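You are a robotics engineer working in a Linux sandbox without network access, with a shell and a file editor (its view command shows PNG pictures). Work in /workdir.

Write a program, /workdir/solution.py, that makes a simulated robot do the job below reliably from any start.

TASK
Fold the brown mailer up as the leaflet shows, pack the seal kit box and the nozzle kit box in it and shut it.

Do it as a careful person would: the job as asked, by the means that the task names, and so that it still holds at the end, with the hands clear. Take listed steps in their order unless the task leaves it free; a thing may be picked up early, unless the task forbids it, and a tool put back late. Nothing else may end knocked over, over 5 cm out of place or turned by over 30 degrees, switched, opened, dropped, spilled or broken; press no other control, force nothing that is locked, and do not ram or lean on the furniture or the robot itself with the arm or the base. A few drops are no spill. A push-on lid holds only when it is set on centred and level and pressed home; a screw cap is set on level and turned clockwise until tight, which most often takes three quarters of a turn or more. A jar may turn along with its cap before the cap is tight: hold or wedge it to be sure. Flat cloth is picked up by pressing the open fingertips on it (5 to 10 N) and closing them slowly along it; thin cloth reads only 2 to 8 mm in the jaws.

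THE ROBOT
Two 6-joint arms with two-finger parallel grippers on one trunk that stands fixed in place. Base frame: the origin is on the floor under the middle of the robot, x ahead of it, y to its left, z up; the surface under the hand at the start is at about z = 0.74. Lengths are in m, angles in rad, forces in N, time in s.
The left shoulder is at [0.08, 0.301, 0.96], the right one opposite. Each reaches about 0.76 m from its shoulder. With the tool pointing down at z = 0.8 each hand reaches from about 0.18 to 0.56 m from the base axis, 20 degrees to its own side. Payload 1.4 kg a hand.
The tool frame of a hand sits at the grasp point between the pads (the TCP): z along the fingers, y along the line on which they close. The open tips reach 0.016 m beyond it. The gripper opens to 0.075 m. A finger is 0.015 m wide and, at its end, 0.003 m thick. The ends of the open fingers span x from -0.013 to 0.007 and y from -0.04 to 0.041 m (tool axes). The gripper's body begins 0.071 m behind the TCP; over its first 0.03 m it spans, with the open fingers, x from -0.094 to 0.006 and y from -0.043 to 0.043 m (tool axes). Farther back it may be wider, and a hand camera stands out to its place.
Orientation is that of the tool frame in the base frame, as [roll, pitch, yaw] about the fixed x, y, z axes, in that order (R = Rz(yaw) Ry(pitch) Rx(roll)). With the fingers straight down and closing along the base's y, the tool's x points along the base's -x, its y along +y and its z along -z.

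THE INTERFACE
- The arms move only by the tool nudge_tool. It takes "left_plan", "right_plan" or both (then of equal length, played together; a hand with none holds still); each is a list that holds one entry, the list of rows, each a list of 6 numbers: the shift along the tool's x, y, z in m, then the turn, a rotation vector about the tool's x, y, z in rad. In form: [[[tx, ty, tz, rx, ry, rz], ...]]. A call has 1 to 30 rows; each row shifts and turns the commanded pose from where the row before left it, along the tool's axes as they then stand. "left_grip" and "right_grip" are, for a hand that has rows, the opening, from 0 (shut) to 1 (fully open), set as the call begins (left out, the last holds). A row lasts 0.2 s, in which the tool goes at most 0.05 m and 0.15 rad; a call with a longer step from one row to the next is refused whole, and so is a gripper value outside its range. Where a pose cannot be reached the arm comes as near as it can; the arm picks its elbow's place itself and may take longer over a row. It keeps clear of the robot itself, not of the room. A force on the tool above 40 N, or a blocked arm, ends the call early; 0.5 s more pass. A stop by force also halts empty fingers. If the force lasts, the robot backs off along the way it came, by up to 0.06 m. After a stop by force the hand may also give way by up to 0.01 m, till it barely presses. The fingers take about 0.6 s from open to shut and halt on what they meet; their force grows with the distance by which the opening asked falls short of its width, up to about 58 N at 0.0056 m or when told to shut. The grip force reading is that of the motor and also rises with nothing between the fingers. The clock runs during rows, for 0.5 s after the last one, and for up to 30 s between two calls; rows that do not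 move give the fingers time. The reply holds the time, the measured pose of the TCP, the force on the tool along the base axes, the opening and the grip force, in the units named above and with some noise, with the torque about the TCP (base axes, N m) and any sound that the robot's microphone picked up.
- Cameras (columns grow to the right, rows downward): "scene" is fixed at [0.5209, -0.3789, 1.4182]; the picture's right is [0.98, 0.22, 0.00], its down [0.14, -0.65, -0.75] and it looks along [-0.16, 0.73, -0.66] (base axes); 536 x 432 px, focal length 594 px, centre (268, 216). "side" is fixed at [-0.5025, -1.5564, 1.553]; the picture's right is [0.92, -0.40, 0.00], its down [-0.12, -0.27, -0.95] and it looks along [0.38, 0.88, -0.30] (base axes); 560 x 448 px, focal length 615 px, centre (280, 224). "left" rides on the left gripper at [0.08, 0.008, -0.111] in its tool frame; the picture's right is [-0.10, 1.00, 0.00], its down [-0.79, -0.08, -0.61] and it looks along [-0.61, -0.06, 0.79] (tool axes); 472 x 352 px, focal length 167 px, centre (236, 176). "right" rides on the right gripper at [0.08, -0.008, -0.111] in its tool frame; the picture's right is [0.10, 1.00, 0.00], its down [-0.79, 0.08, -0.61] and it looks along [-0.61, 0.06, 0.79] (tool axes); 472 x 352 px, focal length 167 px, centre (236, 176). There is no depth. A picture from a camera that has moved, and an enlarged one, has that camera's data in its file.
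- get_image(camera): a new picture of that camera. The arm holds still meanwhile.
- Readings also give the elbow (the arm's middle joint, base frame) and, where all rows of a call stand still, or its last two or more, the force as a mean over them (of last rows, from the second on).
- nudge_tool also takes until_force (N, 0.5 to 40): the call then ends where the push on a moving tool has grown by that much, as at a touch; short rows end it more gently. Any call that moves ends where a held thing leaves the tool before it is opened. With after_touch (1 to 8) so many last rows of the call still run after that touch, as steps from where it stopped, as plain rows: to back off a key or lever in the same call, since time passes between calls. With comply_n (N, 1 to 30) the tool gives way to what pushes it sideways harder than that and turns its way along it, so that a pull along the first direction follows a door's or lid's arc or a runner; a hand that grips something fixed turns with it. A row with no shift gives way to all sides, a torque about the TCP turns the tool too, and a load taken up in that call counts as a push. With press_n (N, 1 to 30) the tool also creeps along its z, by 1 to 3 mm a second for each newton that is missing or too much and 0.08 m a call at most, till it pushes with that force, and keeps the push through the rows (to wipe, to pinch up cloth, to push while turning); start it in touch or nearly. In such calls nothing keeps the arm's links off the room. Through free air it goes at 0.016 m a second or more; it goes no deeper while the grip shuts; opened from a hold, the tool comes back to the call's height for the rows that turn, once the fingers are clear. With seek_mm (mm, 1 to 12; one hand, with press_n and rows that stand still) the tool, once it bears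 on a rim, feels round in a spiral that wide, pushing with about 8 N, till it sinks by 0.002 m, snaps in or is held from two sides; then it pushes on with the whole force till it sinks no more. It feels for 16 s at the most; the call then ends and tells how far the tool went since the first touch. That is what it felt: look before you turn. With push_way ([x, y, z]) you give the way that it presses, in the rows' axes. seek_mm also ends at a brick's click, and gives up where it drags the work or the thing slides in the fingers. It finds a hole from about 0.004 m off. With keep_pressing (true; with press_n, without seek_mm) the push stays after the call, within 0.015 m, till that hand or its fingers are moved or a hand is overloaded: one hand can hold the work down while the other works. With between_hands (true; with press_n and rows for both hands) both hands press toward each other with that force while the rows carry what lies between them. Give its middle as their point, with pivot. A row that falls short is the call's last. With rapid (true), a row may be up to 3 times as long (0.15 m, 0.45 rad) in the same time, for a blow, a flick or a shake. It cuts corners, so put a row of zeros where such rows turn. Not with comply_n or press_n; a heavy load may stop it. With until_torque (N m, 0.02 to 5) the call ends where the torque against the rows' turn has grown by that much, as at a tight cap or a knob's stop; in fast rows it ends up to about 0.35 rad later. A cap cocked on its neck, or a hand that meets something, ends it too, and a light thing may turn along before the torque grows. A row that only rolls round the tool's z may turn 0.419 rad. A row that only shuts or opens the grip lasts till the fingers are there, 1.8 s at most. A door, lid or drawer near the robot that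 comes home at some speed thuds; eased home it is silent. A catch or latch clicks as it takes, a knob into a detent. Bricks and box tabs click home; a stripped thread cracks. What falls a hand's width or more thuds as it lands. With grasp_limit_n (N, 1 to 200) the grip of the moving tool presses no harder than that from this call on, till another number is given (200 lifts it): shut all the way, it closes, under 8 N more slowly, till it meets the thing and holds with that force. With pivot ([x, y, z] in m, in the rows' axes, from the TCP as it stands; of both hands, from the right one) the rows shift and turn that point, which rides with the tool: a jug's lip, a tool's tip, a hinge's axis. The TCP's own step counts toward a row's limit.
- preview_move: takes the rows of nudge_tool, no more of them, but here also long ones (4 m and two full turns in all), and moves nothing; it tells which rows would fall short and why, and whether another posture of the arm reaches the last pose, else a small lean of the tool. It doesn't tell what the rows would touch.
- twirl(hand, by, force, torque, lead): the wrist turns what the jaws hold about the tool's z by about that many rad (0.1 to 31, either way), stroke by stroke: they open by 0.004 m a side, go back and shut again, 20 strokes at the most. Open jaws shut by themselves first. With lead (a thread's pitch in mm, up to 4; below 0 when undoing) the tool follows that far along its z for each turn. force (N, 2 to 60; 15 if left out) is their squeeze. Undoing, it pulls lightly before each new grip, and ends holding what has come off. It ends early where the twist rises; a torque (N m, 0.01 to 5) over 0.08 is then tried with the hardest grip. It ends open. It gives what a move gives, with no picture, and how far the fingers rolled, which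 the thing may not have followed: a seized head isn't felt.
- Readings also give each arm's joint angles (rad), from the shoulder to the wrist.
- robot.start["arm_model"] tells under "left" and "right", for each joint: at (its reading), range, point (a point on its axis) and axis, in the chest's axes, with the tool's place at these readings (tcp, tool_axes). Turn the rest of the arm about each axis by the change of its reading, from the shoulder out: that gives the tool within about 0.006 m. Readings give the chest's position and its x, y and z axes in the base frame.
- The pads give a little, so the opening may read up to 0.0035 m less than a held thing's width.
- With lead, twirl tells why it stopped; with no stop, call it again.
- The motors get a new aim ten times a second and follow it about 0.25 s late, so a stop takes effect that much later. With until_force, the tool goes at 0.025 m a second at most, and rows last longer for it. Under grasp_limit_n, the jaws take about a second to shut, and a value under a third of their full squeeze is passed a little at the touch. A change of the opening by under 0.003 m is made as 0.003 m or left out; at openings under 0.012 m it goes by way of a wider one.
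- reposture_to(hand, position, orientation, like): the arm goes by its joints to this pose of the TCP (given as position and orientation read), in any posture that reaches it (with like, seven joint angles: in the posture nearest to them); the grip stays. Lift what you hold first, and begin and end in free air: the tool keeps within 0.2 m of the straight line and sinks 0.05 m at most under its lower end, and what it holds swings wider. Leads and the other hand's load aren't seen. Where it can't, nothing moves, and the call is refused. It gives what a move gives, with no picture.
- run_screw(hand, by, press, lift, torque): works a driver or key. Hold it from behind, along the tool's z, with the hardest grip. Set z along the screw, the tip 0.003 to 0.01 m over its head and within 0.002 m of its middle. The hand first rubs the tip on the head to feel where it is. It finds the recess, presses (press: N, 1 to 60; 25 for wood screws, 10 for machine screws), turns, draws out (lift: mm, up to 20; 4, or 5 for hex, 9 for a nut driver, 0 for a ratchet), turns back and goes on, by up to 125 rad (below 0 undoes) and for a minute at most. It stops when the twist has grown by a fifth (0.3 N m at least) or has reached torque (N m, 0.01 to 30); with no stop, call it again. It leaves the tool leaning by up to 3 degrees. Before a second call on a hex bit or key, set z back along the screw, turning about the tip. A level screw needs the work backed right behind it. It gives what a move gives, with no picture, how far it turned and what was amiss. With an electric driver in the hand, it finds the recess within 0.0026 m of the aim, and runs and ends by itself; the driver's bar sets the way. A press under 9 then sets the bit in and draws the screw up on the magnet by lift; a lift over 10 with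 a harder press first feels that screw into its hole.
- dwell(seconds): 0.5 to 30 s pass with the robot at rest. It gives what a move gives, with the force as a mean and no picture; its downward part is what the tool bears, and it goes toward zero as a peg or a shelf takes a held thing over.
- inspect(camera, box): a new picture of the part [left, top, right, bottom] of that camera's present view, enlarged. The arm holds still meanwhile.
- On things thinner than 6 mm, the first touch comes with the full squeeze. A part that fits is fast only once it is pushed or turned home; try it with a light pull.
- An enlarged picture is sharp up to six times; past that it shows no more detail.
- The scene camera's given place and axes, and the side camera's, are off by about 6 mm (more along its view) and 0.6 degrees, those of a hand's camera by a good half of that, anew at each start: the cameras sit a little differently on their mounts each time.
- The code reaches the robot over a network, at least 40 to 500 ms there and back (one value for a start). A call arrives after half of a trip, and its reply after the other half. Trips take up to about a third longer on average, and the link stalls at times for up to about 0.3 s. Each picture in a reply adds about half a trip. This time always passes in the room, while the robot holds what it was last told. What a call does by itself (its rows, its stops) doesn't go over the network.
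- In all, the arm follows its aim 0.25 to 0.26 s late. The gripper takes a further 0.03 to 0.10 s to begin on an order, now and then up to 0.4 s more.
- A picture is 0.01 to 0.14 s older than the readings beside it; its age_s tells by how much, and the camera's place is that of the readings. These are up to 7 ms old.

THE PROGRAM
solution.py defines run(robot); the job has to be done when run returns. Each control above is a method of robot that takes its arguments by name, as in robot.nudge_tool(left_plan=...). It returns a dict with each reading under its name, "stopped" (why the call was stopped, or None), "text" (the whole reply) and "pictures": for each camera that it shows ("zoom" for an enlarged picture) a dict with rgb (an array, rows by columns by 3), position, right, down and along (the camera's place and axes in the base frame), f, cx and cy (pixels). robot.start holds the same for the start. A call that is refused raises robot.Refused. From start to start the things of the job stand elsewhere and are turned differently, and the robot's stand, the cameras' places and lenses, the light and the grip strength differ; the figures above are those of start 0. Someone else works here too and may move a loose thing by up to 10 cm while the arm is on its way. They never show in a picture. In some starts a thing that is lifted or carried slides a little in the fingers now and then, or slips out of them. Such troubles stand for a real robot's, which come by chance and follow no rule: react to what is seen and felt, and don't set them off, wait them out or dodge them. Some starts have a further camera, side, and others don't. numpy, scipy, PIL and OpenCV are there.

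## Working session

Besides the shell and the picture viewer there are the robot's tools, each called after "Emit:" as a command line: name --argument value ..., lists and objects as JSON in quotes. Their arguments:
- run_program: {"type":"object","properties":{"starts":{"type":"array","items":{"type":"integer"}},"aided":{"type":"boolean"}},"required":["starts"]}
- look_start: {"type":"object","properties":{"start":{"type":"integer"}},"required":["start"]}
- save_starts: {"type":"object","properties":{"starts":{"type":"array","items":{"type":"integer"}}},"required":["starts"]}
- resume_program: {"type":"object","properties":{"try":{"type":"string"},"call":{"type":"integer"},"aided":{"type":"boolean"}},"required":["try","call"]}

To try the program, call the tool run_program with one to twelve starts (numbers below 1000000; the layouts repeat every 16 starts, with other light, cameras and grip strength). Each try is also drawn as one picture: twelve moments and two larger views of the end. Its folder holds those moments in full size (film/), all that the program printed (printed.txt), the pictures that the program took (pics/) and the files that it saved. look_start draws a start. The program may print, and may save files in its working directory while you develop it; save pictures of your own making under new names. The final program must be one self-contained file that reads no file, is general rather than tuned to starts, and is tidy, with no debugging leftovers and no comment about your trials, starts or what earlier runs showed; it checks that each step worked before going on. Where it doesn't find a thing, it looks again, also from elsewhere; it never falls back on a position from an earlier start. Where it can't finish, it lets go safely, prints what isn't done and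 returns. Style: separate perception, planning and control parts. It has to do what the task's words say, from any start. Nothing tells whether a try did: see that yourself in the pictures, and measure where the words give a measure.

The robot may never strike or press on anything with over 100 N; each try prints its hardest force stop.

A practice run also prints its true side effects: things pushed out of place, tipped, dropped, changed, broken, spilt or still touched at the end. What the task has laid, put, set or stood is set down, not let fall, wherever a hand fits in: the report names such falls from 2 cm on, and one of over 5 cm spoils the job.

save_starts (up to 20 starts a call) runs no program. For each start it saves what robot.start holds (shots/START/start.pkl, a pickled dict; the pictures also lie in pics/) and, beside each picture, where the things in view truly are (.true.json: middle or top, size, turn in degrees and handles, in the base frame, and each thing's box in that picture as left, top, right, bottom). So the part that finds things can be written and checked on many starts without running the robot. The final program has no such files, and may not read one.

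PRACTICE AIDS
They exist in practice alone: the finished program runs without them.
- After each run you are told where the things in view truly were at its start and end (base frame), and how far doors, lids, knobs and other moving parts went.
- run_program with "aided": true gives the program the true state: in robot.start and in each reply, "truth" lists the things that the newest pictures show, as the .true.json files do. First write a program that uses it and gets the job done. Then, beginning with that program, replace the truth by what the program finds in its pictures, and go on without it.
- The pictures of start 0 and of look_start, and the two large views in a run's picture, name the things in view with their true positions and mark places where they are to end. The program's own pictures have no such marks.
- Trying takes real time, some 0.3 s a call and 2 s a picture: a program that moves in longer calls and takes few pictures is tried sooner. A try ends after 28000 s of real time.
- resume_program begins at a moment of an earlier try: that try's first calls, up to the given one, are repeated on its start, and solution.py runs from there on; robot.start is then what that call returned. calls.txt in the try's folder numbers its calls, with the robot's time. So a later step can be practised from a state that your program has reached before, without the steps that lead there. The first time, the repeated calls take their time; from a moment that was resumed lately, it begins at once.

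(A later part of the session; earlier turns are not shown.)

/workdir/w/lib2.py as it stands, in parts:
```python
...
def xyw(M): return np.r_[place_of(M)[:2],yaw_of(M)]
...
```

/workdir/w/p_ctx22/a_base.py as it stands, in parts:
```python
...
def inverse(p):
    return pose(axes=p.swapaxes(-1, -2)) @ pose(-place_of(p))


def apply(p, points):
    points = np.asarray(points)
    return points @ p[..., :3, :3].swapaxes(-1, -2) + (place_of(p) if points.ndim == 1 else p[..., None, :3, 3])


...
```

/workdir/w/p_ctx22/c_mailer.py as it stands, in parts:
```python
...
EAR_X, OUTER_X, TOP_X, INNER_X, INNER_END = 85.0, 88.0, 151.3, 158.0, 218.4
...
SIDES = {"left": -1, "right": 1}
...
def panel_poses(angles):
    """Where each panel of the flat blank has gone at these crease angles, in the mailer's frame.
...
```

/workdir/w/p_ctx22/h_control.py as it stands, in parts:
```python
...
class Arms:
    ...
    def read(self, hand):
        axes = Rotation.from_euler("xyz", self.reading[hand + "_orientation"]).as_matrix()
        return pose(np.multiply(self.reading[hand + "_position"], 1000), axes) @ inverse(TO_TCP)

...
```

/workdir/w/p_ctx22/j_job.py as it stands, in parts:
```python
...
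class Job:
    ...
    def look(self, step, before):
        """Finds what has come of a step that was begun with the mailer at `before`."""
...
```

```bash
cd /workdir && for d in runs/105_* runs/104_* runs/093_*; do grep -h "pinched" $d/log.txt | sed -E "s/ +/ /g" | awk '{printf "%s; ", $0}' | sed -E "s/\[[0-9]+\] pinched //g" | cut -c1-330 | sed "s|^|$(basename $d) |"; echo; done | grep -v '^$'; awk '/STEP rolling in the right/{c++} c>=1&&c<=4' runs/105_start112/log.txt | grep -v "fit_kit\|rolled [137]" | cut -c1-200 | head -70
```

```text
105_start112  L err[-0.3 7.6 5.3] w8.6 R err[ 1.1 -0.5 1.7] w2.5 ;  L err[-7.8 8.7 2. ] w2.5 R err[-8.7 19.3 29. ] w8.8 ;  L err[-2.5 1.3 2. ] w2.7 R err[0.2 1.2 0.7] w8.5 ;  L err[-2.7 0.4 -0.1] w2.7 R err[0.1 2.1 4.8] w8.6 ;  L err[-3. -0.1 -0.3] w2.7 R err[-21.5 30.8 45.5] w0.0 ;  L err[-3.9 1.2 -1.4] w2.7 R err[-2.1 -0.3 3.1] w8.6 ; 
105_start115  L err[0.4 8.4 6.8] w8.6 R err[ 1.5 -1.2 -0.8] w2.6 ;  L err[-1.1 0.6 1.8] w2.6 R err[-1.5 8. 10.7] w8.6 ; 
105_start116  L err[-1. 6.8 4.3] w8.9 R err[0.7 2.4 1. ] w2.6 ;  L err[-2.4 1.4 -0. ] w2.6 R err[-2.6 16.4 17.3] w8.6 ; 
105_start117  L err[ 2.9 16.5 21.6] w8.9 R err[0.9 0.2 2. ] w2.4 ;  L err[-1.3 0.3 2. ] w2.6 R err[-0.6 19.3 21.9] w8.6 ; 
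105_start118  L err[ 1.8 10.2 8.9] w8.5 R err[2.1 0.2 0.5] w2.6 ;  L err[-1.9 0.9 1.6] w2.6 R err[-0.6 4.3 2.9] w8.8 ; 
105_start121  L err[0.9 5.9 5.7] w8.8 R err[1.6 2.9 2.8] w2.5 ;  L err[-0.9 0.9 1.1] w2.5 R err[-1.7 14.3 9.4] w8.8 ; 
105_start122  L err[ 1.9 13.9 15.8] w8.8 R err[ 0.2 -0.1 1.4] w2.6 ;  L err[-0.2 0. 1.8] w2.6 R err[-0.7 4.1 3.6] w8.8 ; 
105_start124  L err[ 1.5 11.4 10.8] w8.9 R err[2.9 1. 0.1] w2.6 ;  L err[-1.4 -0.6 0.4] w2.6 R err[-1.9 5.5 6.2] w8.9 ; 
105_start126  L err[0.5 6.5 3.8] w8.7 R err[ 1.2 0.1 -0.5] w2.6 ;  L err[-0.6 1. 0.4] w2.6 R err[-1.4 10.7 6.4] w8.7 ; 
105_start127  L err[ 1.2 11.7 10.6] w8.8 R err[ 2. -1.2 0.5] w2.4 ;  L err[-4.5 2.8 3.3] w2.4 R err[-8.3 20.6 20.6] w9.1 ; 
105_start98  L err[-21.2 34.7 37.5] w42.6 R err[2.6 1.6 1.5] w2.8 ; 
104_start100  L err[-0.7 -0.3 0.1] w8.7 R err[ 1. 1.4 -0.1] w2.8 ;  L err[-0.9 0. 0.1] w2.5 R err[1. 2.6 2.9] w2.5 ;  L err[-1.4 -0.3 -1. ] w2.5 R err[-3.3 -0.6 4.1] w0.0 ;  L err[-1. 2.3 0.1] w2.5 R err[-2. -0.5 3.8] w0.0 ;  L err[-0.6 -0.3 0.4] w9.0 R err[-0.9 -0.3 2.9] w0.3 ;  L err[-0.4 -2. 0.5] w8.7 R err[-1.9 -0.2 3.2] w1.4 ;  L err[ 0
104_start101  L err[ 2.3 15.3 14.6] w8.6 R err[0.2 1.8 0.4] w2.6 ;  L err[-2.1 -0.1 -0.8] w2.6 R err[-2.4 15.6 13.7] w8.8 ; 
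104_start102  L err[ 2.2 17.8 16.9] w8.7 R err[1.4 1.4 2.7] w2.6 ;  L err[-4. -0.6 2.6] w2.6 R err[-0.7 12.7 8.5] w8.7 ; 
104_start103  L err[1.3 9.7 7. ] w8.5 R err[0.2 1.5 0.8] w2.5 ;  L err[-1.1 -0.5 -0.2] w2.5 R err[-1.5 13.7 8. ] w8.7 ; 
104_start104  L err[-1.1 1.4 2.6] w8.9 R err[0.9 1.3 1.6] w2.5 ;  L err[-2. 2.5 2. ] w2.5 R err[-2.5 10. 9.9] w8.9 ; 
104_start107  L err[ 1.8 8.6 10.1] w8.8 R err[0.7 0.3 3.4] w2.5 ;  L err[-0.7 -1.6 0.9] w2.5 R err[-1.7 10. 7.9] w8.8 ; 
104_start109  L err[-0.1 3.2 2.7] w8.8 R err[1.6 0.4 0.6] w2.7 ;  L err[-2.3 0.8 1.4] w2.7 R err[-2.7 9.1 8. ] w8.8 ; 
104_start110  L err[ 1.6 11.2 12.1] w8.9 R err[ 2. -0.4 -0.6] w2.6 ;  L err[-2.1 0.3 1.6] w2.4 R err[-3.3 12.4 10.9] w8.9 ; 
104_start111  L err[0.3 5.6 5.3] w8.7 R err[0.8 1. 0.3] w2.7 ;  L err[-0.3 -0.9 3.2] w2.6 R err[0.5 5.7 3.2] w8.8 ; 
104_start96  L err[ 0.3 13. 7.6] w8.8 R err[ 3.4 0.2 -0.4] w2.6 ;  L err[-1.7 0.7 1. ] w2.6 R err[-1.1 5.7 3.9] w8.8 ; 
104_start97  L err[-0. 3.8 4.4] w8.7 R err[0.9 0.7 1.7] w2.7 ;  L err[-1.7 -0.6 3. ] w2.7 R err[-2.1 9. 8. ] w8.9 ; 
093_start71  L err[ 2.1 11.2 10.8] w8.9 R err[0.9 1. 0.3] w2.6 ;  L err[0.2 0.4 2.3] w2.6 R err[-0.6 13.9 8.5] w8.6 ; 
093_start74  L err[0.5 5.1 3.5] w8.7 R err[1.5 1. 0.1] w2.6 ;  L err[-1.2 0.3 1.3] w2.6 R err[-1.1 6.6 4.2] w8.7 ; 
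093_start76  L err[ 1.2 12.7 11.1] w8.7 R err[0.6 0.4 0.3] w2.6 ;  L err[-0.7 0. 1.3] w2.6 R err[0.2 4.8 3.6] w8.5 ; 
093_start82  L err[ 1.1 13.4 8.6] w8.7 R err[3.4 1.1 0.5] w2.6 ;  L err[-7.9 7.2 -1.5] w2.6 R err[-9.3 16.4 22.9] w9.6 ; 
093_start83  L err[ 1.4 10.8 11.4] w8.7 R err[1.6 0.3 0.3] w2.5 ;  L err[-3.1 -0.7 0.2] w2.5 R err[-1.4 7.9 6.2] w8.7 ; 
093_start85  L err[1.4 8.7 7.6] w8.8 R err[ 1.5 1.3 -0.2] w2.5 ;  L err[-0.5 -0.2 2.2] w2.5 R err[0.8 6.4 4.2] w8.8 ; 
093_start86  L err[18.7 39.4 69.5] w36.7 R err[6.8 8.3 2.8] w2.5 ;  L err[33.7 28.5 77.2] w0.0 R err[1.2 3.1 1.3] w2.7 ;  L err[-0.2 8.1 11.5] w8.8 R err[1.9 1.8 0.3] w2.5 ;  L err[-2. -1.2 2.9] w2.5 R err[-2.4 15.6 15.5] w8.8 ; 
093_start89  L err[0. 7.2 7.5] w8.7 R err[1.7 1.6 1.4] w2.5 ;  L err[-2.5 1.1 1.5] w2.5 R err[-0.9 17.1 13.2] w8.9 ; 
093_start93  L err[ 0.8 9. 10. ] w8.6 R err[ 2.3 -0.2 0.8] w2.6 ;  L err[-1. 4.5 1.3] w2.6 R err[-2.8 20. 17.9] w8.8 ; 
093_start95  L err[ 2.1 18.4 20.6] w8.9 R err[ 1. -0.9 0.7] w2.7 ;  L err[-0.8 -0.6 1.4] w2.6 R err[-1.7 10.1 6.7] w8.7 ; 
STEP rolling in the right side wall right 8.5 y=-6.0 flip=1.0 pitch=-30.0 steep=1.0
   [647] 55 lead [ -3.1 -18.2] L err[-1.6  1.5  3. ] w2.7 R err[-10.6   5.4  23.3] w75.1 
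   [651] 120 lead [-24. -25.] L err[-12.1   9.    2.6] w2.7 R err[-18.5  32.1  68. ] w60.3 
   ! 652 stopped in row 3 (right hand): the held thing left the tool; the commanded pose is now the measured one
   [655] 160 lead [-20.4 -25. ] L err[-10.9   7.6   2.4] w2.5 R err[-9.5 19.7 27.2] w29.2 
   ! 657 stopped in row 2 (right hand): the held thing left the tool; the commanded pose is now the measured one
   ! 659 stopped in row 2 (right hand): the held thing left the tool; the commanded pose is now the measured one
   [661] pinched L err[-7.8  8.7  2. ] w2.5 R err[-8.7 19.3 29. ] w8.8 
   [666] again L err[-6.4  8.5  2.2] w2.5 R err[-17.3  -1.6   0.4] w10.1 
   settled left 5.33 1.69
   [672] rolled 0 clicks 0 roll [-1.   0.1  0.3] R err[ 0.3 -4.5 -4.4] w8.5 
   [678] unrolled R err[ 2.6 -3.2 -7.9] w8.8 
   [688] again L err[-4.9 -0.8 -5.8] w2.5 R err[  4.3 -11.7  -7.2] w8.8 
   [694] rolled 0 clicks 0 roll [-1.  -0.   0.5] R err[-0.1 -5.3 -5.9] w8.8 
   [700] unrolled R err[  1.8  -2.4 -10.1] w8.8 
   [710] again L err[-1.9  0.6  0.3] w2.7 R err[  2.9  -9.1 -13.2] w8.6 
   [716] rolled 0 clicks 0 roll [-1.2  0.1  0.3] R err[ 0.7 -6.5 -6. ] w8.6 
   ! 722 stopped in row 6 (right hand): the held thing left the tool; the commanded pose is now the measured one
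   [723] unrolled R err[ 3.7 -3.6 -6.5] w8.8 
   [729] opened L err[-2.1 -1.3 -2. ] w2.7 R err[-1.2 -0.8 -0.1] w38.0 
   [730] left L err[-2.2 -1.6 -2.4] w2.7 R err[ 2.7 -1.7 -5.6] w38.0 
   settled right 6.8 1.38
   look49 [739] t=1972 ag=0.92/721 dM=[ 5.4 -2.4 -0.5] front=90 rfe=90 rbe=90 ro=51 rt=90 ri=10 ERR [-0.2  0.8  0.5] 
STEP rolling in the right side wall right 7.2 y=-6.0 flip=1.0 pitch=-30.0 steep=0.0
   settled right 9.65 0.88
   [756] 120 lead [0.9 4.3] L err[-2.4  1.3  2. ] w2.7 R err[ 4.6 -1.  -3.5] w49.1 
   [759] 160 lead [-0.9 -1.2] L err[-2.4  1.4  2. ] w2.7 R err[0.6 1.8 1.6] w29.2 
   [763] pinched L err[-2.5  1.3  2. ] w2.7 R err[0.2 1.2 0.7] w8.5 
   [768] again L err[-2.3  1.1  2. ] w2.7 R err[-2.  -1.5 -7.1] w8.6 
   [774] rolled 0 clicks 0 roll [-1.  -0.5  0.2] R err[ 2.  -4.  -4.8] w8.6 
   [780] unrolled R err[ 1.9 -2.7 -9.9] w8.8 
   [790] again L err[-2.9  0.6  0.8] w2.7 R err[ 6.5 -5.6 -8.2] w8.5 
   [796] rolled 0 clicks 0 roll [-1.4  0.1  0.2] R err[ 0.5 -4.  -5.8] w8.5 
   [802] unrolled R err[-0.7 -0.6 -5.8] w9.0 
   [812] again L err[-3.4  0.9 -0.9] w2.7 R err[  1.7  -3.8 -10.6] w8.6 
   [818] rolled 0 clicks 0 roll [-0.9 -0.3 -0. ] R err[ 1.6 -3.6 -5.5] w8.6 
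   [824] unrolled R err[ 0.7 -1.5 -8.7] w9.0 
   [830] opened L err[-3.1  0.1  0.3] w2.7 R err[-3.4  0.7 -0.3] w38.0 
   [831] left L err[-3.1  0.   0.3] w2.7 R err[ 1.7  0.2 -9.7] w38.0 
   look51 [841] t=2203 ag=0.90/710 dM=[-0.1  0.2 -0.2] ri=19 ERR [-0.3  0.   0.3] 
   places 6421 2070 tried 1 rough 5.82 best 8.43 rolling in the right side wall
MOVE [408.7 193.3 -92.2] [408.7 193.3 -92.2]
STEP rolling in the right side wall right 7.7 y=-6.0 flip=1.0 pitch=-30.0 steep=0.0
   [858] 120 lead [-1.3 -2.3] L err[-2.7  0.4 -0.1] w2.7 R err[4.2 2.1 3.1] w49.1 
   [861] 160 lead [-3.  -7.7] L err[-2.8  0.4 -0.1] w2.7 R err[0.3 3.3 7.9] w29.2 
   [865] pinched L err[-2.7  0.4 -0.1] w2.7 R err[0.1 2.1 4.8] w8.6 
   [870] again L err[-2.7  0.3 -0.2] w2.7 R err[-1.5 -1.6 -3.2] w8.6 
   [876] rolled 0 clicks 0 roll [-0.8 -0.1  0.2] R err[ 1.7 -4.7 -4.9] w8.6 
   [882] unrolled R err[ 3.3 -1.5 -7.7] w8.8 
   [892] again L err[-3.  -0.1 -0.3] w2.7 R err[ 6.6 -4.5 -3.5] w8.8 
   [898] rolled 0 clicks 0 roll [-1.2 -0.1  0.1] R err[ 0.5 -4.8 -5.3] w8.8 
   [904] unrolled R err[ 4.  -2.4 -7.1] w8.8 
   [914] again L err[-4.4 -0.2 -2.3] w2.7 R err[ 7.9 -4.2 -3.4] w8.6 
   [920] rolled 0 clicks 0 roll [-1.6 -0.4  0.1] R err[ 3.5 -4.6 -8.2] w8.8 
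   ! 926 stopped in row 6 (right hand): the held thing left the tool; the commanded pose is now the measured one
   [927] unrolled R err[ 3.2 -1.3 -8.1] w8.8 
   [933] opened L err[-2.3 -0.7 -2.8] w2.7 R err[-1.9 -0.2  1.6] w38.0 
   [934] left L err[-2.3 -1.2 -3.2] w2.7 R err[ 4.2  0.7 -5.3] w38.0 
   settled right 5.69 1.11
   look53 [944] t=2443 ag=0.90/705 dM=[ 2.7 -2.1 -0.5] ri=22 ERR [-0.7  0.8 -0.2] 
STEP rolling in the right side wall right 8.0 y=-6.0 flip=1.0 pitch=-30.0 steep=0.0
   [961] 120 lead [-10.8 -25. ] L err[-3.   0.  -0.3] w2.7 R err[-35.2  14.7  53.2] w50.8 
   [964] 160 lead [-19.4 -25. ] L err[-2.9  0.  -0.3] w2.7 R err[-30.2  23.7  50.4] w29.2 
   [968] pinched L err[-3.  -0.1 -0.3] w2.7 R err[-21.5  30.8  45.5] w0.0 
   [973] again L err[-2.6 -0.1 -0.3] w2.7 R err[-62.2  25.2  58.9] w0.0 
   [979] rolled 0 clicks 0 roll [-0.2 -0.1  0.2] R err[ 0.4 -2.6 -0.8] w0.0 
   ! 982 stopped in row 5 (right hand): the force on the tool passed its limit at 40 N (the readings are from after the stop); the commanded pose is now the measured one
TROUBLE a move ended early: stopped in row 5 (right hand): the force on the tool passed its limit at 40 N (the readings are from after the stop); the commanded pose is now the measured one
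   [983] trouble R err[0. 0. 0.] w0.0 dM=[ 51.3 -23.5   6.9] ro=87 rt=63 ri=87
   settled right 9.92 2.19
```

```bash
cd /workdir && awk '/STEP shutting/{c++} c>=1' runs/105_start115/log.txt | grep -v "fit_kit" | cut -c1-220 | head -70; echo; awk '/STEP shutting/{c++} c>=1' runs/105_start121/log.txt | grep -v "fit_kit" | cut -c1-220 | head -44
```

```text
STEP shutting the lid left 1.7 x=-20.0 flip=1.0 pitch=20.0
   [905] 1,-6 lag [-0.9 -5. ] lead [0. 0. 0.] L err[0.7 0.9 5.1] w42.6 
   [906] 20,6 lag [-1.3 -1.6] lead [-0.4 -2.   0. ] L err[1.9 1.6 3.7] w55.8 
   [907] 16,25 lag [-0.7  1.4] lead [-0.9 -2.7  0. ] L err[1.5 1.7 1.3] w55.4 
   [908] 8,45 lag [ 1.1 -3.3] lead [-1.2 -2.1  0. ] L err[1.  0.  5.5] w55.4 
   [909] 2,62 lag [ 0.9 -4.3] lead [-0.7 -3.4  0. ] L err[ 0.8 -0.4  7.8] w55.4 
   [910] -2,80 lag [ 1.3 -2.1] lead [-0.4 -5.1  0. ] L err[ 0.5 -1.1  7.4] w55.4 
   [911] 0,94 lag [1.3 8.7] lead [ 0.2 -6.   0. ] L err[ 1.1 -1.4 -2.8] w55.4 
   seen 3,105 ag=0.91/383/1.1 dy=2 true 5,105 r40 r2[  6.4 -13.6]
   [914] 2,106 lag [ 3.  -0.5] lead [ 0.7 -2.5  0. ] L err[ 0.6 -0.3 -0.7] w55.8 
   seen 4,120 ag=0.95/384/1.3 dy=-1 true 5,121 r42 r2[-39.2 -12.4]
   [917] 4,116 lag [-0.7 -0.4] lead [-0.5 -2.7  0. ] L err[ 0.5  1.8 -3.5] w52.8 
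   seen 7,123 ag=0.95/376/1.5 dy=-0 true 8,124 r43 r2[-41.6  -1.9]
   [920] 8,118 lag [-3.3  5.8] lead [ 0.7 -2.8  0. ] L err[ 0.5  2.7 -2.6] w43.2 
   seen 17,115 ag=0.96/331/1.5 dy=-1 true 15,128 r45 r2[-42.6  -0.1]
   [923] 20,120 lag [-3.9  4.2] lead [-0.4 -0.5  0. ] L err[ 0.9  4.2 -3.6] w42.6 
   seen 19,135 ag=0.96/263/1.2 dy=-12 true 18,138 r54 r2[-44.5   2.7]
   [926] 35,120 lag [-4.7  0.9] lead [-1.1  1.2  0.7] L err[-1.5  5.9 -1.9] w39.3 
   [927] 47,120 lag [-18.6  -3.6] lead [9.  1.5 0.7] L err[0.8 9.4 2.6] w40.3 
   [928] 55,120 lag [-9.1 -6.3] lead [1.5 0.1 0.7] L err[0.4 7.4 6.6] w40.3 
   [929] 63,120 lag [-6.8 -7.8] lead [-2.1 -2.4  0.7] L err[ 0.7  8.6 10.7] w40.6 
   [930] 68,118 lag [ -5.9 -10.2] lead [-4.8 -5.5  0.7] L err[ 0.9 10.1 16.6] w43.2 
   [931] 70,101 lag [-10.5  -9.5] lead [-7.2 -9.6  0.7] L err[ 1.2 18.5 17.2] w46.9 
   [932] 72,100 lag [-16.8  -7.7] lead [-11.4 -13.4   0.7] L err[ 1.7 28.7 18.4] w51.2 
   [933] 75,98 lag [-7.6 -2.6] lead [-15.  -15.    0.7] L err[ 4.9 22.8 15.6] w54.5 
   [934] 79,96 lag [-9.5 -2.7] lead [-15.  -15.    0.7] L err[ 5.  24.6 14.9] w62.4 
   [935] 85,92 lag [-8.9 -5.9] lead [-15.  -15.    0.7] L err[ 5.8 24.  18.2] w68.3 
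   [936] 92,88 lag [ -8.8 -12.4] lead [-15.  -15.    0.7] L err[ 6.  23.9 24.7] w68.3 
   [940] risen (13.191799124773127, 1.7236061495934343) L err[ -6.8   2.8 -10.7] w69.0 
   seen 84,77 ag=0.11/27/6.5 dy=-21 true 8,120 r82 r2[-36.2  13.7]
   settled left 12.05 1.61
   settled left 24.1 5.68
   look82 [947] t=2278 ag=0.00/0 dM=[65.5 39.6 -6.2] lid=92 tuck=88 ERR [ 133.3 -388.1  -53.6] lid+61 tuck-45
   ! 952 heard: thud, thud
   settled left 13.78 4.28
   look83 [955] t=2297 ag=0.00/0 dM=[-11.8 -50.2   6.6]  ERR [163.4 122.7  67.6] 
   look84 [964] t=2320 ag=0.00/0 dM=[-37.3 -29.4  -2.1]  ERR [207.6  74.3  89.9] 
   look85 [973] t=2344 ag=0.00/0 dM=[48.8  1.6 -8.1]  ERR [239.9  34.5  52.4] 
   look86 [981] t=2363 ag=0.00/0 dM=[-24.3 -12.9  -6. ]  ERR [206.  -52.6  66.4] 
   ASKEW 0.0
ABORT the mailer is not in sight
took 2370.85

STEP shutting the lid right 0.2 x=0.0 flip=-1.0 pitch=0.0
   [789] 3,-4 lag [ 2.2 -3.1] lead [0. 0. 0.] R err[-0.5 -2.2  3.1] w46.0 
   [790] 20,6 lag [-2.1 -1.7] lead [ 0.9 -1.2  0. ] R err[-0.2  0.9  3.1] w55.8 
   [791] 16,25 lag [0.8 2.3] lead [ 0.  -1.9  0. ] R err[ 0.3 -0.7 -0.4] w55.8 
   [792] 8,45 lag [2.6 0.9] lead [ 0.3 -1.   0. ] R err[ 0.2 -3.   0.1] w55.8 
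   [793] 2,62 lag [ 0.2 -0.6] lead [ 1.4 -0.6  0. ] R err[ 0.3 -1.7  1.3] w55.8 
   [794] -2,80 lag [ 0.5 -2.5] lead [ 1.4 -0.9  0. ] R err[ 0.4 -2.1  3.4] w55.8 
   [795] 0,94 lag [-0.2  2.8] lead [ 1.7 -1.8  0. ] R err[ 0.3 -1.6 -0.9] w55.8 
   seen 3,101 ag=0.91/339/0.8 dy=4 true 6,101 r40 r2[  5.9 -13.1]
   [798] 2,106 lag [ 4.  -5.7] lead [ 1.6 -0.7  0. ] R err[ 0.6 -1.7 -1. ] w56.0 
   seen 2,117 ag=0.90/431/1.0 dy=0 true 5,116 r42 r2[-39.2 -11.6]
   [801] 4,116 lag [-3.8 -2. ] lead [-0.8 -3.   0. ] R err[-0.9  1.6 -1.3] w53.0 
   seen 8,117 ag=0.90/427/1.1 dy=-1 true 8,119 r43 r2[-40.5  -0. ]
   [804] 8,118 lag [0.2 3.2] lead [-2.6 -3.8  0. ] R err[-0.5  2.6  1.1] w43.2 
   seen 17,117 ag=0.94/379/1.3 dy=-4 true 15,128 r50 r2[-47.5   1.1]
   [807] 20,120 lag [0.1 7.3] lead [-1.9 -2.5  0. ] R err[-1.7  1.8 -4.7] w42.5 
   seen 29,129 ag=0.89/296/1.5 dy=-1 true 26,129 r52 r2[-44.4   2.7]
   [810] 35,120 lag [-5.1  2.1] lead [1.9 0.4 0. ] R err[-0.8  3.2 -2.4] w42.5 
   [811] 47,120 lag [-2.8 -1. ] lead [0.5 1.3 0. ] R err[-0.4  2.3 -0.2] w41.0 
   [812] 55,120 lag [-0.1 -2.5] lead [-0.7  0.9  0. ] R err[-0.6  0.7  1.7] w41.0 
   [813] 63,120 lag [ 0.4 -3.7] lead [-0.7 -0.1  0. ] R err[-0.7  0.2  3.9] w41.0 
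   [814] 68,118 lag [ 3.7 -3.3] lead [-0.5 -1.6  0. ] R err[-0.7 -3.1  4.8] w43.0 
   [815] 70,101 lag [6.  5.8] lead [ 0.9 -2.9  0. ] R err[-0.5 -7.  -2.6] w44.0 
   [816] 72,100 lag [4.6 5.3] lead [ 3.3 -0.6  0. ] R err[-0.8 -8.  -4.2] w49.5 
   [817] 75,98 lag [2.  2.4] lead [5.2 1.5 0. ] R err[-0.7 -7.2 -3.4] w53.5 
   [818] 79,96 lag [-0.6  2.3] lead [6.  2.5 0. ] R err[-0.8 -5.4 -4.5] w62.5 
   [819] 85,92 lag [-2.5  0.6] lead [5.8 3.4 0. ] R err[-1.2 -3.2 -3.5] w69.5 
   [820] 92,88 lag [-1.9 -0.1] lead [4.7 3.6 0. ] R err[-1.2 -2.8 -3.1] w69.5 
   [824] risen (4.440540065960735, 0.4437653221279738) R err[ 2.6 -1.2 -3.4] w69.5 
   seen 102,87 ag=0.97/321/14.7 dy=-9 true 91,88 r-71 r2[-53.5 -66.8]
   look65 [831] t=2145 ag=0.92/636 dM=[0.4 0.4 0.5] front=90 lid=92 tuck=88 ERR [0.8 0.4 0.2] 
   saved 23 call 831
   saved 24 call 831
FINISHED
END lfe=89 lo=90 lt=93
took 2146.27
```

```bash
cd /workdir && cat w/lk.py; python3 w/lk.py runs/105_start115/look7[7-9].pkl runs/105_start115/look80.pkl
```

```text
exec(open('/workdir/w/lib2.py').read())
ims=[]
for f in sys.argv[1:]:
    V,d=load_look(f); fit=fit_mailer(V,d['guesses'],d['loose']); print(f,d.get('step'),d['loose'],xyw(fit.mailer),round(fit.agreement,2),fit.count,ang(fit.angles),'| first guess',ang(d['guesses'][0][1])); ims+=overlay(fit)
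montage(ims,3,size=1500)
runs/105_start115/look77.pkl None ['lid', 'tuck'] [368.29 -94.08 -70.48] 0.96 385 front=90 back=90 lid=4 tuck=120 lfe=90 lbe=90 lw=91 lo=90 lt=90 li=90 rfe=90 rbe=90 rw=92 ro=90 rt=90 ri=90 | first guess front=90 back=90 lid=4 tuck=116 lfe=90 lbe=90 lw=90 lo=90 lt=90 li=90 rfe=90 rbe=90 rw=92 ro=90 rt=90 ri=90
runs/105_start115/look78.pkl None ['lid', 'tuck'] [368.35 -93.95 -70.33] 0.94 371 front=90 back=90 lid=7 tuck=123 lfe=90 lbe=90 lw=91 lo=90 lt=90 li=90 rfe=90 rbe=90 rw=92 ro=90 rt=90 ri=90 | first guess front=90 back=90 lid=8 tuck=118 lfe=90 lbe=90 lw=90 lo=90 lt=90 li=90 rfe=90 rbe=90 rw=92 ro=90 rt=90 ri=90
runs/105_start115/look79.pkl None ['lid', 'tuck'] [367.52 -94.56 -70.39] 0.96 331 front=90 back=90 lid=17 tuck=115 lfe=90 lbe=90 lw=89 lo=90 lt=90 li=90 rfe=90 rbe=90 rw=89 ro=90 rt=90 ri=90 | first guess front=90 back=90 lid=20 tuck=120 lfe=90 lbe=90 lw=90 lo=90 lt=90 li=90 rfe=90 rbe=90 rw=92 ro=90 rt=90 ri=90
runs/105_start115/look80.pkl None ['lid', 'tuck'] [355.42 -96.37 -68.24] 0.95 262 front=90 back=90 lid=19 tuck=135 lfe=90 lbe=90 lw=89 lo=90 lt=90 li=90 rfe=90 rbe=90 rw=89 ro=90 rt=90 ri=90 | first guess front=90 back=90 lid=35 tuck=120 lfe=90 lbe=90 lw=90 lo=90 lt=90 li=90 rfe=90 rbe=90 rw=92 ro=90 rt=90 ri=90
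```

View /workdir/w/a.png

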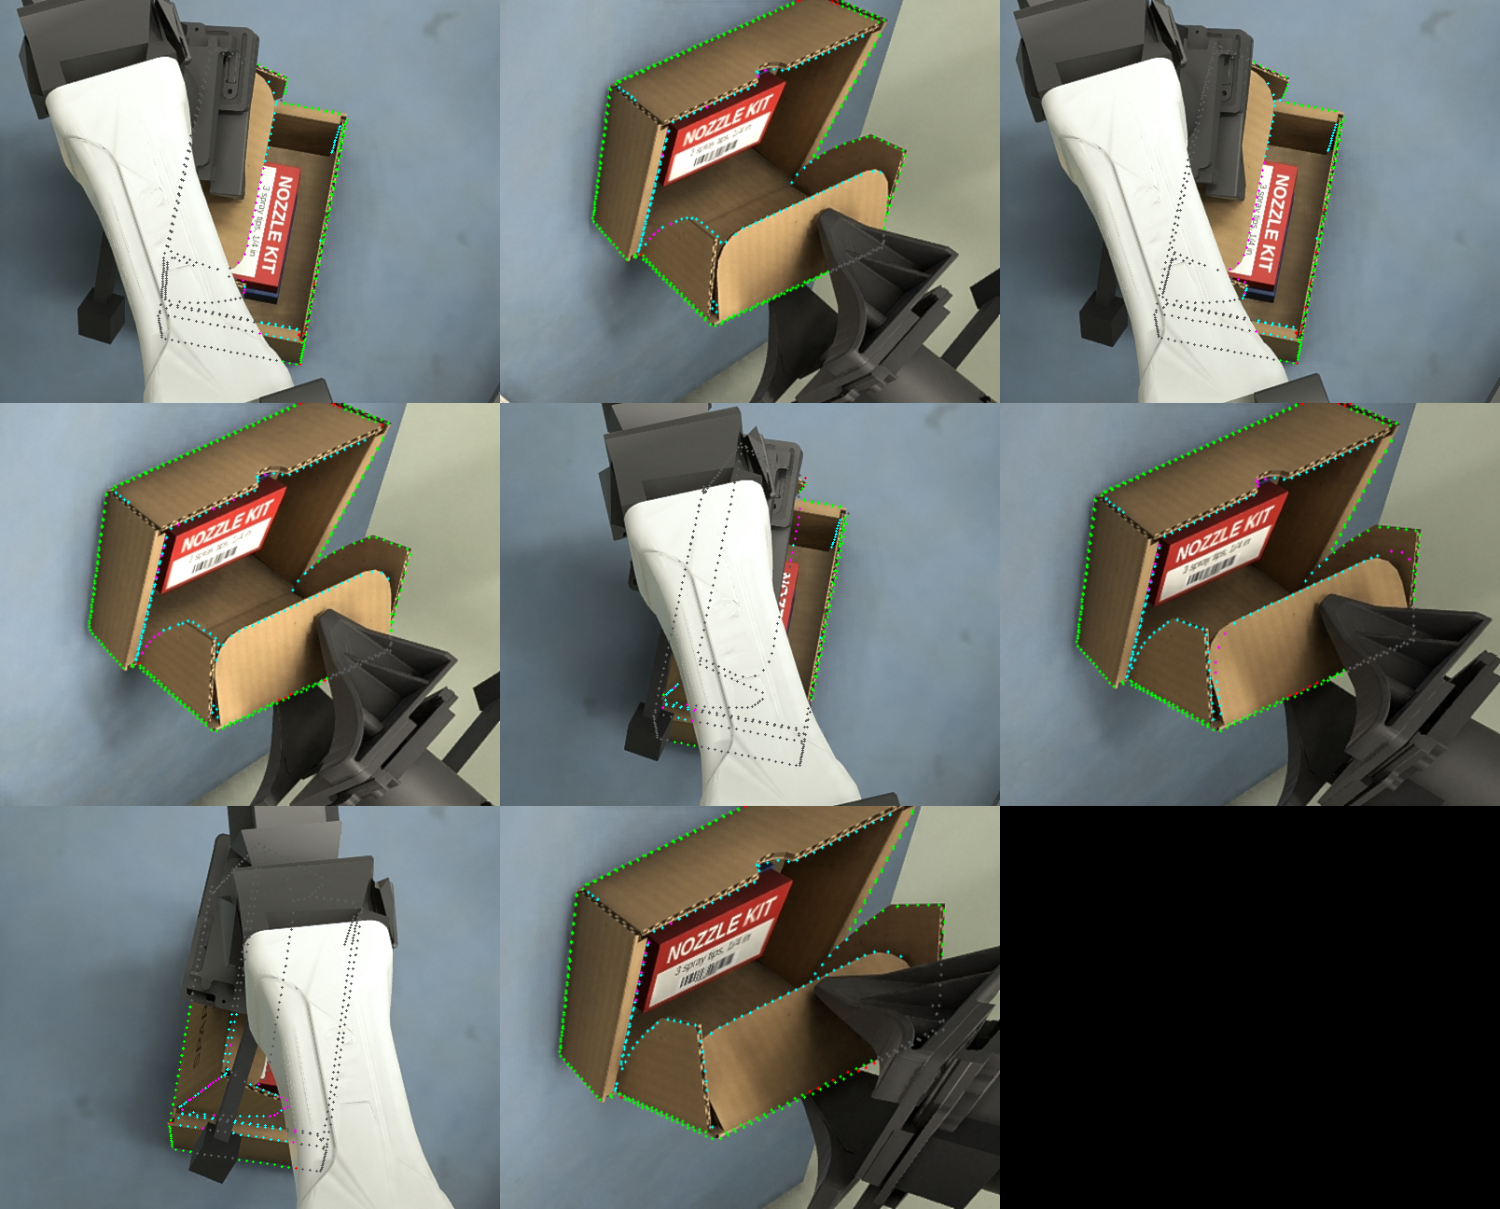

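```bash
cd /workdir && cat p/c_mailer.py | sed -n 1,93p; cat > w/tk.py <<'E'
exec(open('/workdir/w/lib2.py').read())
import glob,re,pickle
for d in sorted(glob.glob('runs/10[45]_*')+glob.glob('runs/093_*')):
    out=[]
    for f in sorted(glob.glob(d+'/look*.pkl'),key=lambda s:int(re.findall(r'look(\d+)',s)[0])):
        x=pickle.load(open(f,'rb'))
        if 'truth' in x:
            g=x['guesses'][0][1]; t=x['truth'][1]
            if g['lid'] in(4,20,35): out.append(f"({g['lid']:.0f}: {t['lid']:.0f},{t['tuck']:.0f} w{t['left wing']:.0f}/{t['right wing']:.0f} dy{xyw(inverse(x['guesses'][0][0])@x['truth'][0])[1]:.0f})")
    if out: print(d[5:],*out)
E
python3 w/tk.py
```

```text
# ======================================================================================
# Geometry: the mailer
# Its frame lies on the table under the middle of the floor panel: x to the right, y toward the lid.
# ======================================================================================

BOARD = 3.0
HALF_DEPTH, WALL_HEIGHT = 51.5, 63.1
EAR_X, OUTER_X, TOP_X, INNER_X, INNER_END = 85.0, 88.0, 151.3, 158.0, 218.4
LID_Y, WING_X, TUCK_Y, TUCK_END = 114.6, 76.5, 214.0, 271.0
SIDES = {"left": -1, "right": 1}
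SHUT = {"lid": 92, "tuck": 88, "left wing": 91, "right wing": 91}


@dataclass
class Panel:
    """One stiff panel: its outline on the flat blank and the crease that joins it to its parent."""
    outline: np.ndarray
    parent: str = None
    hinge: tuple = (0, 0)
    outward: tuple = (0, 1)

    def __post_init__(self):
        self.outline = np.array(self.outline, float)
        if cv2.contourArea(self.outline.astype(np.float32), True) < 0:
            self.outline = self.outline[::-1]
        self.out, self.pivot = vec(*self.outward, 0), vec(*self.hinge, BOARD / 2)
        self.axis = np.cross(self.out, Z)
        lattice = np.stack(grid(*[np.arange(-120, 120, 6)] * 2), 1) @ turn(Z, 17)[:2, :2] + self.outline.mean(0)
        inside = [p for p in lattice if cv2.pointPolygonTest(self.outline.astype(np.float32), p, True) > 2]
        flat = np.vstack([along_edges(self.outline, 4), np.reshape(inside, (-1, 2))])
        self.points = np.c_[flat, np.full(len(flat), BOARD / 2)]

    def covers(self, points):
        """Whether these points of the flat blank lie within the panel's hull."""
        sides = ConvexHull(self.outline).equations
        return (points @ sides[:, :2].T + sides[:, 2] < 0).all(-1)

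    def fold(self, angle):
        return pose(self.pivot) @ turn(self.axis, angle) @ pose(-self.pivot)


def symmetric(half):
    return half + [(-x, y) for x, y in reversed(half)]


def make_panels():
    notch = [(11, -LID_Y), (9.5, -109.1), (5.5, -105.1), (.1, -103.6)]
    panels = {
        "floor": Panel(symmetric([(OUTER_X, -HALF_DEPTH), (OUTER_X, HALF_DEPTH)])),
        "front": Panel(symmetric([(85.3, -HALF_DEPTH), (85.3, -LID_Y)] + notch), "floor", (0, -HALF_DEPTH), (0, -1)),
        "back": Panel(symmetric([(85.3, HALF_DEPTH), (85.3, LID_Y), (77.5, LID_Y)]), "floor", (0, HALF_DEPTH)),
        "lid": Panel(symmetric([(77.5, LID_Y), (77.5, 117.6), (77.5, 208), (77.5, 214.5), (72.3, 214.5)]), "back", (0, LID_Y)),
        "tuck": Panel(symmetric([(72.3, 214.5), (72.3, 250), (70.6, 257.5), (66, 264.5), (58.8, 269.3),
                                 (51.5, TUCK_END)]), "lid", (0, TUCK_Y))}
    ear = vec((85.3, 54.7), (131.8, 54.7), (131.8, 96.5), (107, 111), (85.3, 112.3))
    wing = vec((77.5, 117.6), (84, 118.1), (92.5, 120.7), (103.7, 127.7), (113, 136), (121.8, 146.5),
               (130.6, 159.5), (130.6, 188.5), (77.5, 208))
    outer = vec((OUTER_X, -53), (TOP_X, -53), (TOP_X, -48.6), (TOP_X, 48.6), (TOP_X, 53), (OUTER_X, 53))
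    top = vec((TOP_X, -48.6), (INNER_X, -48.3), (INNER_X, 48.3), (TOP_X, 48.6))
    inner = vec((INNER_X, -48.3), (INNER_END, -45.6), (INNER_END, -10.5), (221.2, -8), (221.2, 8),
                (INNER_END, 10.5), (INNER_END, 45.6), (INNER_X, 48.3))
    for side, s in SIDES.items():
        for name, outline, parent, hinge_x in [
                ("front ear", ear * (1, -1), "front", EAR_X), ("back ear", ear, "back", EAR_X),
                ("wing", wing, "lid", WING_X), ("outer", outer, "floor", OUTER_X),
                ("top", top, side + " outer", TOP_X), ("inner", inner, side + " top", INNER_X)]:
            panels[f"{side} {name}"] = Panel(outline * (s, 1), parent, (s * hinge_x, 0), (s, 0))
    return panels


PANELS = make_panels()


def panel_poses(angles):
    """Where each panel of the flat blank has gone at these crease angles, in the mailer's frame.

    An entry "place" among the angles moves the whole mailer.
    """
    poses = {"floor": angles.get("place", np.eye(4))}
    for name, panel in PANELS.items():
        if panel.parent:
            angle = angles.get(name, 0)
            poses[name] = poses[panel.parent] @ panel.fold(angle) if angle else poses[panel.parent]
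    return poses


def card_points(angles, names=PANELS):
    poses = panel_poses(angles)
    return np.vstack([np.zeros((0, 3))] + [apply(poses[name], PANELS[name].points) for name in names])


104_start101 (4: 7,114 w93/92 dy3) (20: 20,119 w93/92 dy1) (35: 35,119 w93/92 dy1) (35: 34,132 w93/92 dy-3)
104_start102 (4: 8,119 w94/92 dy-0) (20: 11,127 w94/92 dy-1) (35: 21,132 w94/92 dy-3)
104_start103 (4: 6,117 w94/90 dy-1) (20: 18,123 w94/90 dy-1) (35: 30,124 w94/90 dy-1)
104_start104 (4: 2,120 w94/92 dy0) (20: 14,128 w94/92 dy-1) (35: 26,129 w94/92 dy-8)
104_start107 (4: 6,117 w92/91 dy-1) (20: 17,124 w92/91 dy-1) (35: 28,126 w92/91 dy-1)
104_start109 (4: 6,115 w93/90 dy1) (20: 18,122 w93/90 dy-1) (35: 29,124 w93/90 dy-1)
104_start110 (4: 8,114 w90/92 dy1) (20: 19,118 w90/92 dy1) (35: 33,120 w90/92 dy-1)
104_start111 (4: 5,117 w94/94 dy-0) (20: 17,126 w94/94 dy-1) (35: 30,126 w94/94 dy-1) (35: 28,136 w94/94 dy-7)
104_start96 (4: 6,118 w93/90 dy-1) (20: 15,125 w93/90 dy-1) (35: 26,127 w93/90 dy-1) (35: 24,133 w93/90 dy-6) (35: 25,139 w93/90 dy-3)
104_start97 (4: 6,118 w90/90 dy-5) (20: 18,124 w90/90 dy-1) (35: 30,125 w90/90 dy-1) (35: 13,68 w90/90 dy0) (4: 2,120 w89/89 dy-1) (20: 16,126 w89/89 dy-1) (35: 22,132 w89/89 dy-9) (4: 2,120 w89/89 dy-1) (20: 15,125 w89/89 dy-2) (35: 30,125 w89/89 dy-2)
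105_start112 (4: 8,118 w88/91 dy-1) (20: 19,120 w88/91 dy-1) (35: 30,122 w88/91 dy-1)
105_start115 (4: 5,121 w90/91 dy-1) (20: 15,128 w90/91 dy0) (35: 18,138 w90/90 dy-10)
105_start116 (4: 3,122 w89/92 dy-1) (20: 14,128 w89/92 dy-2) (35: 26,131 w89/92 dy-3)
105_start117 (4: 6,113 w93/94 dy2) (20: 22,118 w93/94 dy1) (35: 36,122 w93/94 dy0)
105_start118 (4: 7,116 w89/93 dy-1) (20: 13,125 w89/93 dy-1) (35: 24,128 w89/93 dy-1) (35: 10,71 w88/93 dy-2) (4: 0,122 w88/93 dy-1) (20: 14,126 w88/93 dy-1) (35: 27,127 w88/93 dy-5)
105_start121 (4: 5,116 w94/89 dy-1) (20: 15,128 w94/89 dy-5) (35: 26,129 w94/89 dy-2)
105_start122 (4: 5,115 w96/92 dy-1) (20: 16,120 w96/92 dy-1) (35: 31,120 w96/92 dy-0)
105_start124 (4: 5,115 w92/92 dy2) (20: 17,121 w92/92 dy2) (35: 31,120 w92/92 dy-1)
105_start126 (4: 8,113 w92/93 dy1) (20: 20,116 w92/93 dy-0) (35: 34,116 w92/93 dy-1)
105_start127 (4: 4,121 w96/92 dy1) (20: 16,127 w96/92 dy0) (35: 26,131 w96/92 dy-4)
```

```bash
cd /workdir && cat > w/tk.py <<'E'
exec(open('/workdir/w/lib2.py').read())
import glob,re,pickle
for d in sorted(glob.glob('runs/10[45]_*')):
    out=[]
    for f in sorted(glob.glob(d+'/look*.pkl'),key=lambda s:int(re.findall(r'look(\d+)',s)[0])):
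        x=pickle.load(open(f,'rb'))
        if 'truth' in x:
            g=x['guesses'][0][1]; t=x['truth'][1]
            if g['lid']==35:
                P=panel_poses(t); gaps=[]
                for side,s in SIDES.items():
                    rim=s*apply(P[side+' inner'],(s*(INNER_X+1),30,0))[0]
                    w=[s*apply(P[side+' wing'],(s*a,b,0))[0] for a,b in((92.5,120.7),(103.7,127.7),(130.6,159.5))]
                    gaps.append(rim-np.array(w))
                out.append(f"\n   lid {t['lid']:.0f},{t['tuck']:.0f} back {t['back']:.1f} dy{xyw(inverse(x['guesses'][0][0])@x['truth'][0])[1]:.0f} "+' '.join(f"{t[s+' '+n]:.1f}" for s in SIDES for n in('outer','top','inner','wing'))+f' gaps {gaps[0].round(1)} {gaps[1].round(1)}')
    if out: print(d[5:],*out)
E
python3 w/tk.py
```

```text
104_start101 
   lid 35,119 back 91.2 dy1 89.6 87.2 92.1 92.8 90.0 90.2 89.2 92.0 gaps [3.  3.6 4.9] [2.3 2.7 3.7] 
   lid 34,132 back 91.2 dy-3 89.6 87.2 92.1 92.8 90.0 90.2 89.2 92.0 gaps [3.  3.6 4.9] [2.3 2.7 3.7]
104_start102 
   lid 21,132 back 91.2 dy-3 89.6 91.6 87.8 94.0 90.0 93.7 85.6 91.9 gaps [3.3 4.1 6. ] [2.3 2.7 3.6]
104_start103 
   lid 30,124 back 91.2 dy-1 89.6 86.5 92.8 93.7 90.0 89.0 90.4 89.5 gaps [3.3 4.  5.7] [1.7 1.6 1.3]
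104_start104 
   lid 26,129 back 91.2 dy-8 90.0 93.2 86.2 94.5 89.6 88.2 91.1 92.4 gaps [3.1 3.9 6. ] [2.9 3.4 4.5]
104_start107 
   lid 28,126 back 91.2 dy-1 89.6 85.6 93.7 91.9 90.0 90.0 89.4 90.8 gaps [2.8 3.1 4. ] [2.  2.2 2.5]
104_start109 
   lid 29,124 back 91.2 dy-1 89.6 91.9 87.4 93.3 90.0 93.4 86.0 90.2 gaps [3.1 3.8 5.3] [1.9 1.9 2. ]
104_start110 
   lid 33,120 back 91.2 dy-1 89.6 92.7 86.6 89.9 89.6 93.4 86.0 91.7 gaps [2.2 2.2 2.1] [2.7 3.  3.8]
104_start111 
   lid 30,126 back 91.2 dy-1 89.6 91.1 88.2 94.0 89.6 86.2 93.1 93.8 gaps [3.3 4.1 6. ] [3.3 4.  5.8] 
   lid 28,136 back 91.2 dy-7 89.6 91.1 88.2 94.0 89.6 86.2 93.1 93.8 gaps [3.3 4.1 6. ] [3.3 4.  5.8]
104_start96 
   lid 26,127 back 91.2 dy-1 90.0 92.3 87.0 93.2 89.6 93.2 86.1 89.7 gaps [2.7 3.3 4.8] [2.1 2.1 1.9] 
   lid 24,133 back 91.2 dy-6 90.0 92.3 87.0 93.2 89.6 93.2 86.1 89.7 gaps [2.7 3.3 4.8] [2.1 2.1 1.9] 
   lid 25,139 back 91.2 dy-3 90.0 92.3 87.0 93.2 89.6 93.2 86.2 89.7 gaps [2.7 3.3 4.8] [2.1 2.1 1.9]
104_start97 
   lid 30,125 back 91.2 dy-1 90.0 92.7 86.7 89.5 89.6 88.2 91.1 89.5 gaps [1.7 1.6 1.3] [2.1 2.  1.8] 
   lid 13,68 back 91.2 dy0 90.0 92.6 86.7 89.5 89.6 88.2 91.1 89.5 gaps [1.7 1.6 1.3] [2.1 2.  1.8] 
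   lid 22,132 back 91.2 dy-9 90.0 92.4 87.0 89.4 89.6 88.1 91.2 89.4 gaps [1.6 1.5 1.2] [2.1 1.9 1.7] 
   lid 30,125 back 91.2 dy-2 90.0 92.1 87.3 89.3 89.6 88.0 91.4 89.3 gaps [1.6 1.5 1.1] [2.  1.9 1.6]
105_start112 
   lid 30,122 back 91.2 dy-1 90.0 88.4 90.9 88.2 89.6 84.4 94.9 91.1 gaps [1.3 0.9 0.1] [2.6 2.8 3.3]
105_start115 
   lid 18,138 back 91.2 dy-10 89.6 92.1 87.3 90.2 90.0 92.6 90.0 90.5 gaps [2.3 2.3 2.4] [2.  2.1 2.3]
105_start116 
   lid 26,131 back 91.2 dy-3 90.0 89.8 89.5 89.1 89.6 89.3 90.1 92.0 gaps [1.5 1.4 0.9] [2.8 3.2 4.1]
105_start117 
   lid 36,122 back 91.2 dy0 89.6 92.6 86.8 93.1 90.0 88.6 90.7 93.5 gaps [3.1 3.7 5.2] [2.8 3.5 5.1]
105_start118 
   lid 24,128 back 91.2 dy-1 89.6 92.4 87.0 88.6 89.6 87.9 91.4 93.0 gaps [1.8 1.6 0.9] [3.1 3.7 5.1] 
   lid 10,71 back 91.2 dy-2 89.6 92.3 87.0 88.5 89.6 87.9 91.4 92.9 gaps [1.8 1.5 0.8] [3.  3.6 5. ] 
   lid 27,127 back 91.2 dy-5 89.6 92.1 87.3 88.5 90.0 87.8 91.5 92.9 gaps [1.8 1.5 0.8] [2.6 3.2 4.5]
105_start121 
   lid 26,129 back 91.2 dy-2 89.6 92.8 86.6 93.7 89.6 87.9 91.5 89.4 gaps [3.3 4.  5.7] [2.1 1.9 1.7]
105_start122 
   lid 31,120 back 91.2 dy-0 89.6 92.8 86.5 95.5 90.0 85.8 93.5 91.8 gaps [3.8 4.8 7.4] [2.3 2.7 3.5]
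105_start124 
   lid 31,120 back 91.2 dy-1 89.6 89.5 89.9 91.7 89.6 87.5 91.9 91.6 gaps [2.7 3.  3.8] [2.7 3.  3.7]
105_start126 
   lid 34,116 back 91.2 dy-1 89.6 91.4 87.9 91.5 90.0 85.7 93.6 92.9 gaps [2.6 2.9 3.6] [2.6 3.2 4.5]
105_start127 
   lid 26,131 back 91.2 dy-4 90.0 91.3 90.0 95.8 89.6 94.0 85.3 92.1 gaps [3.4 4.6 7.3] [2.8 3.2 4.2]
```

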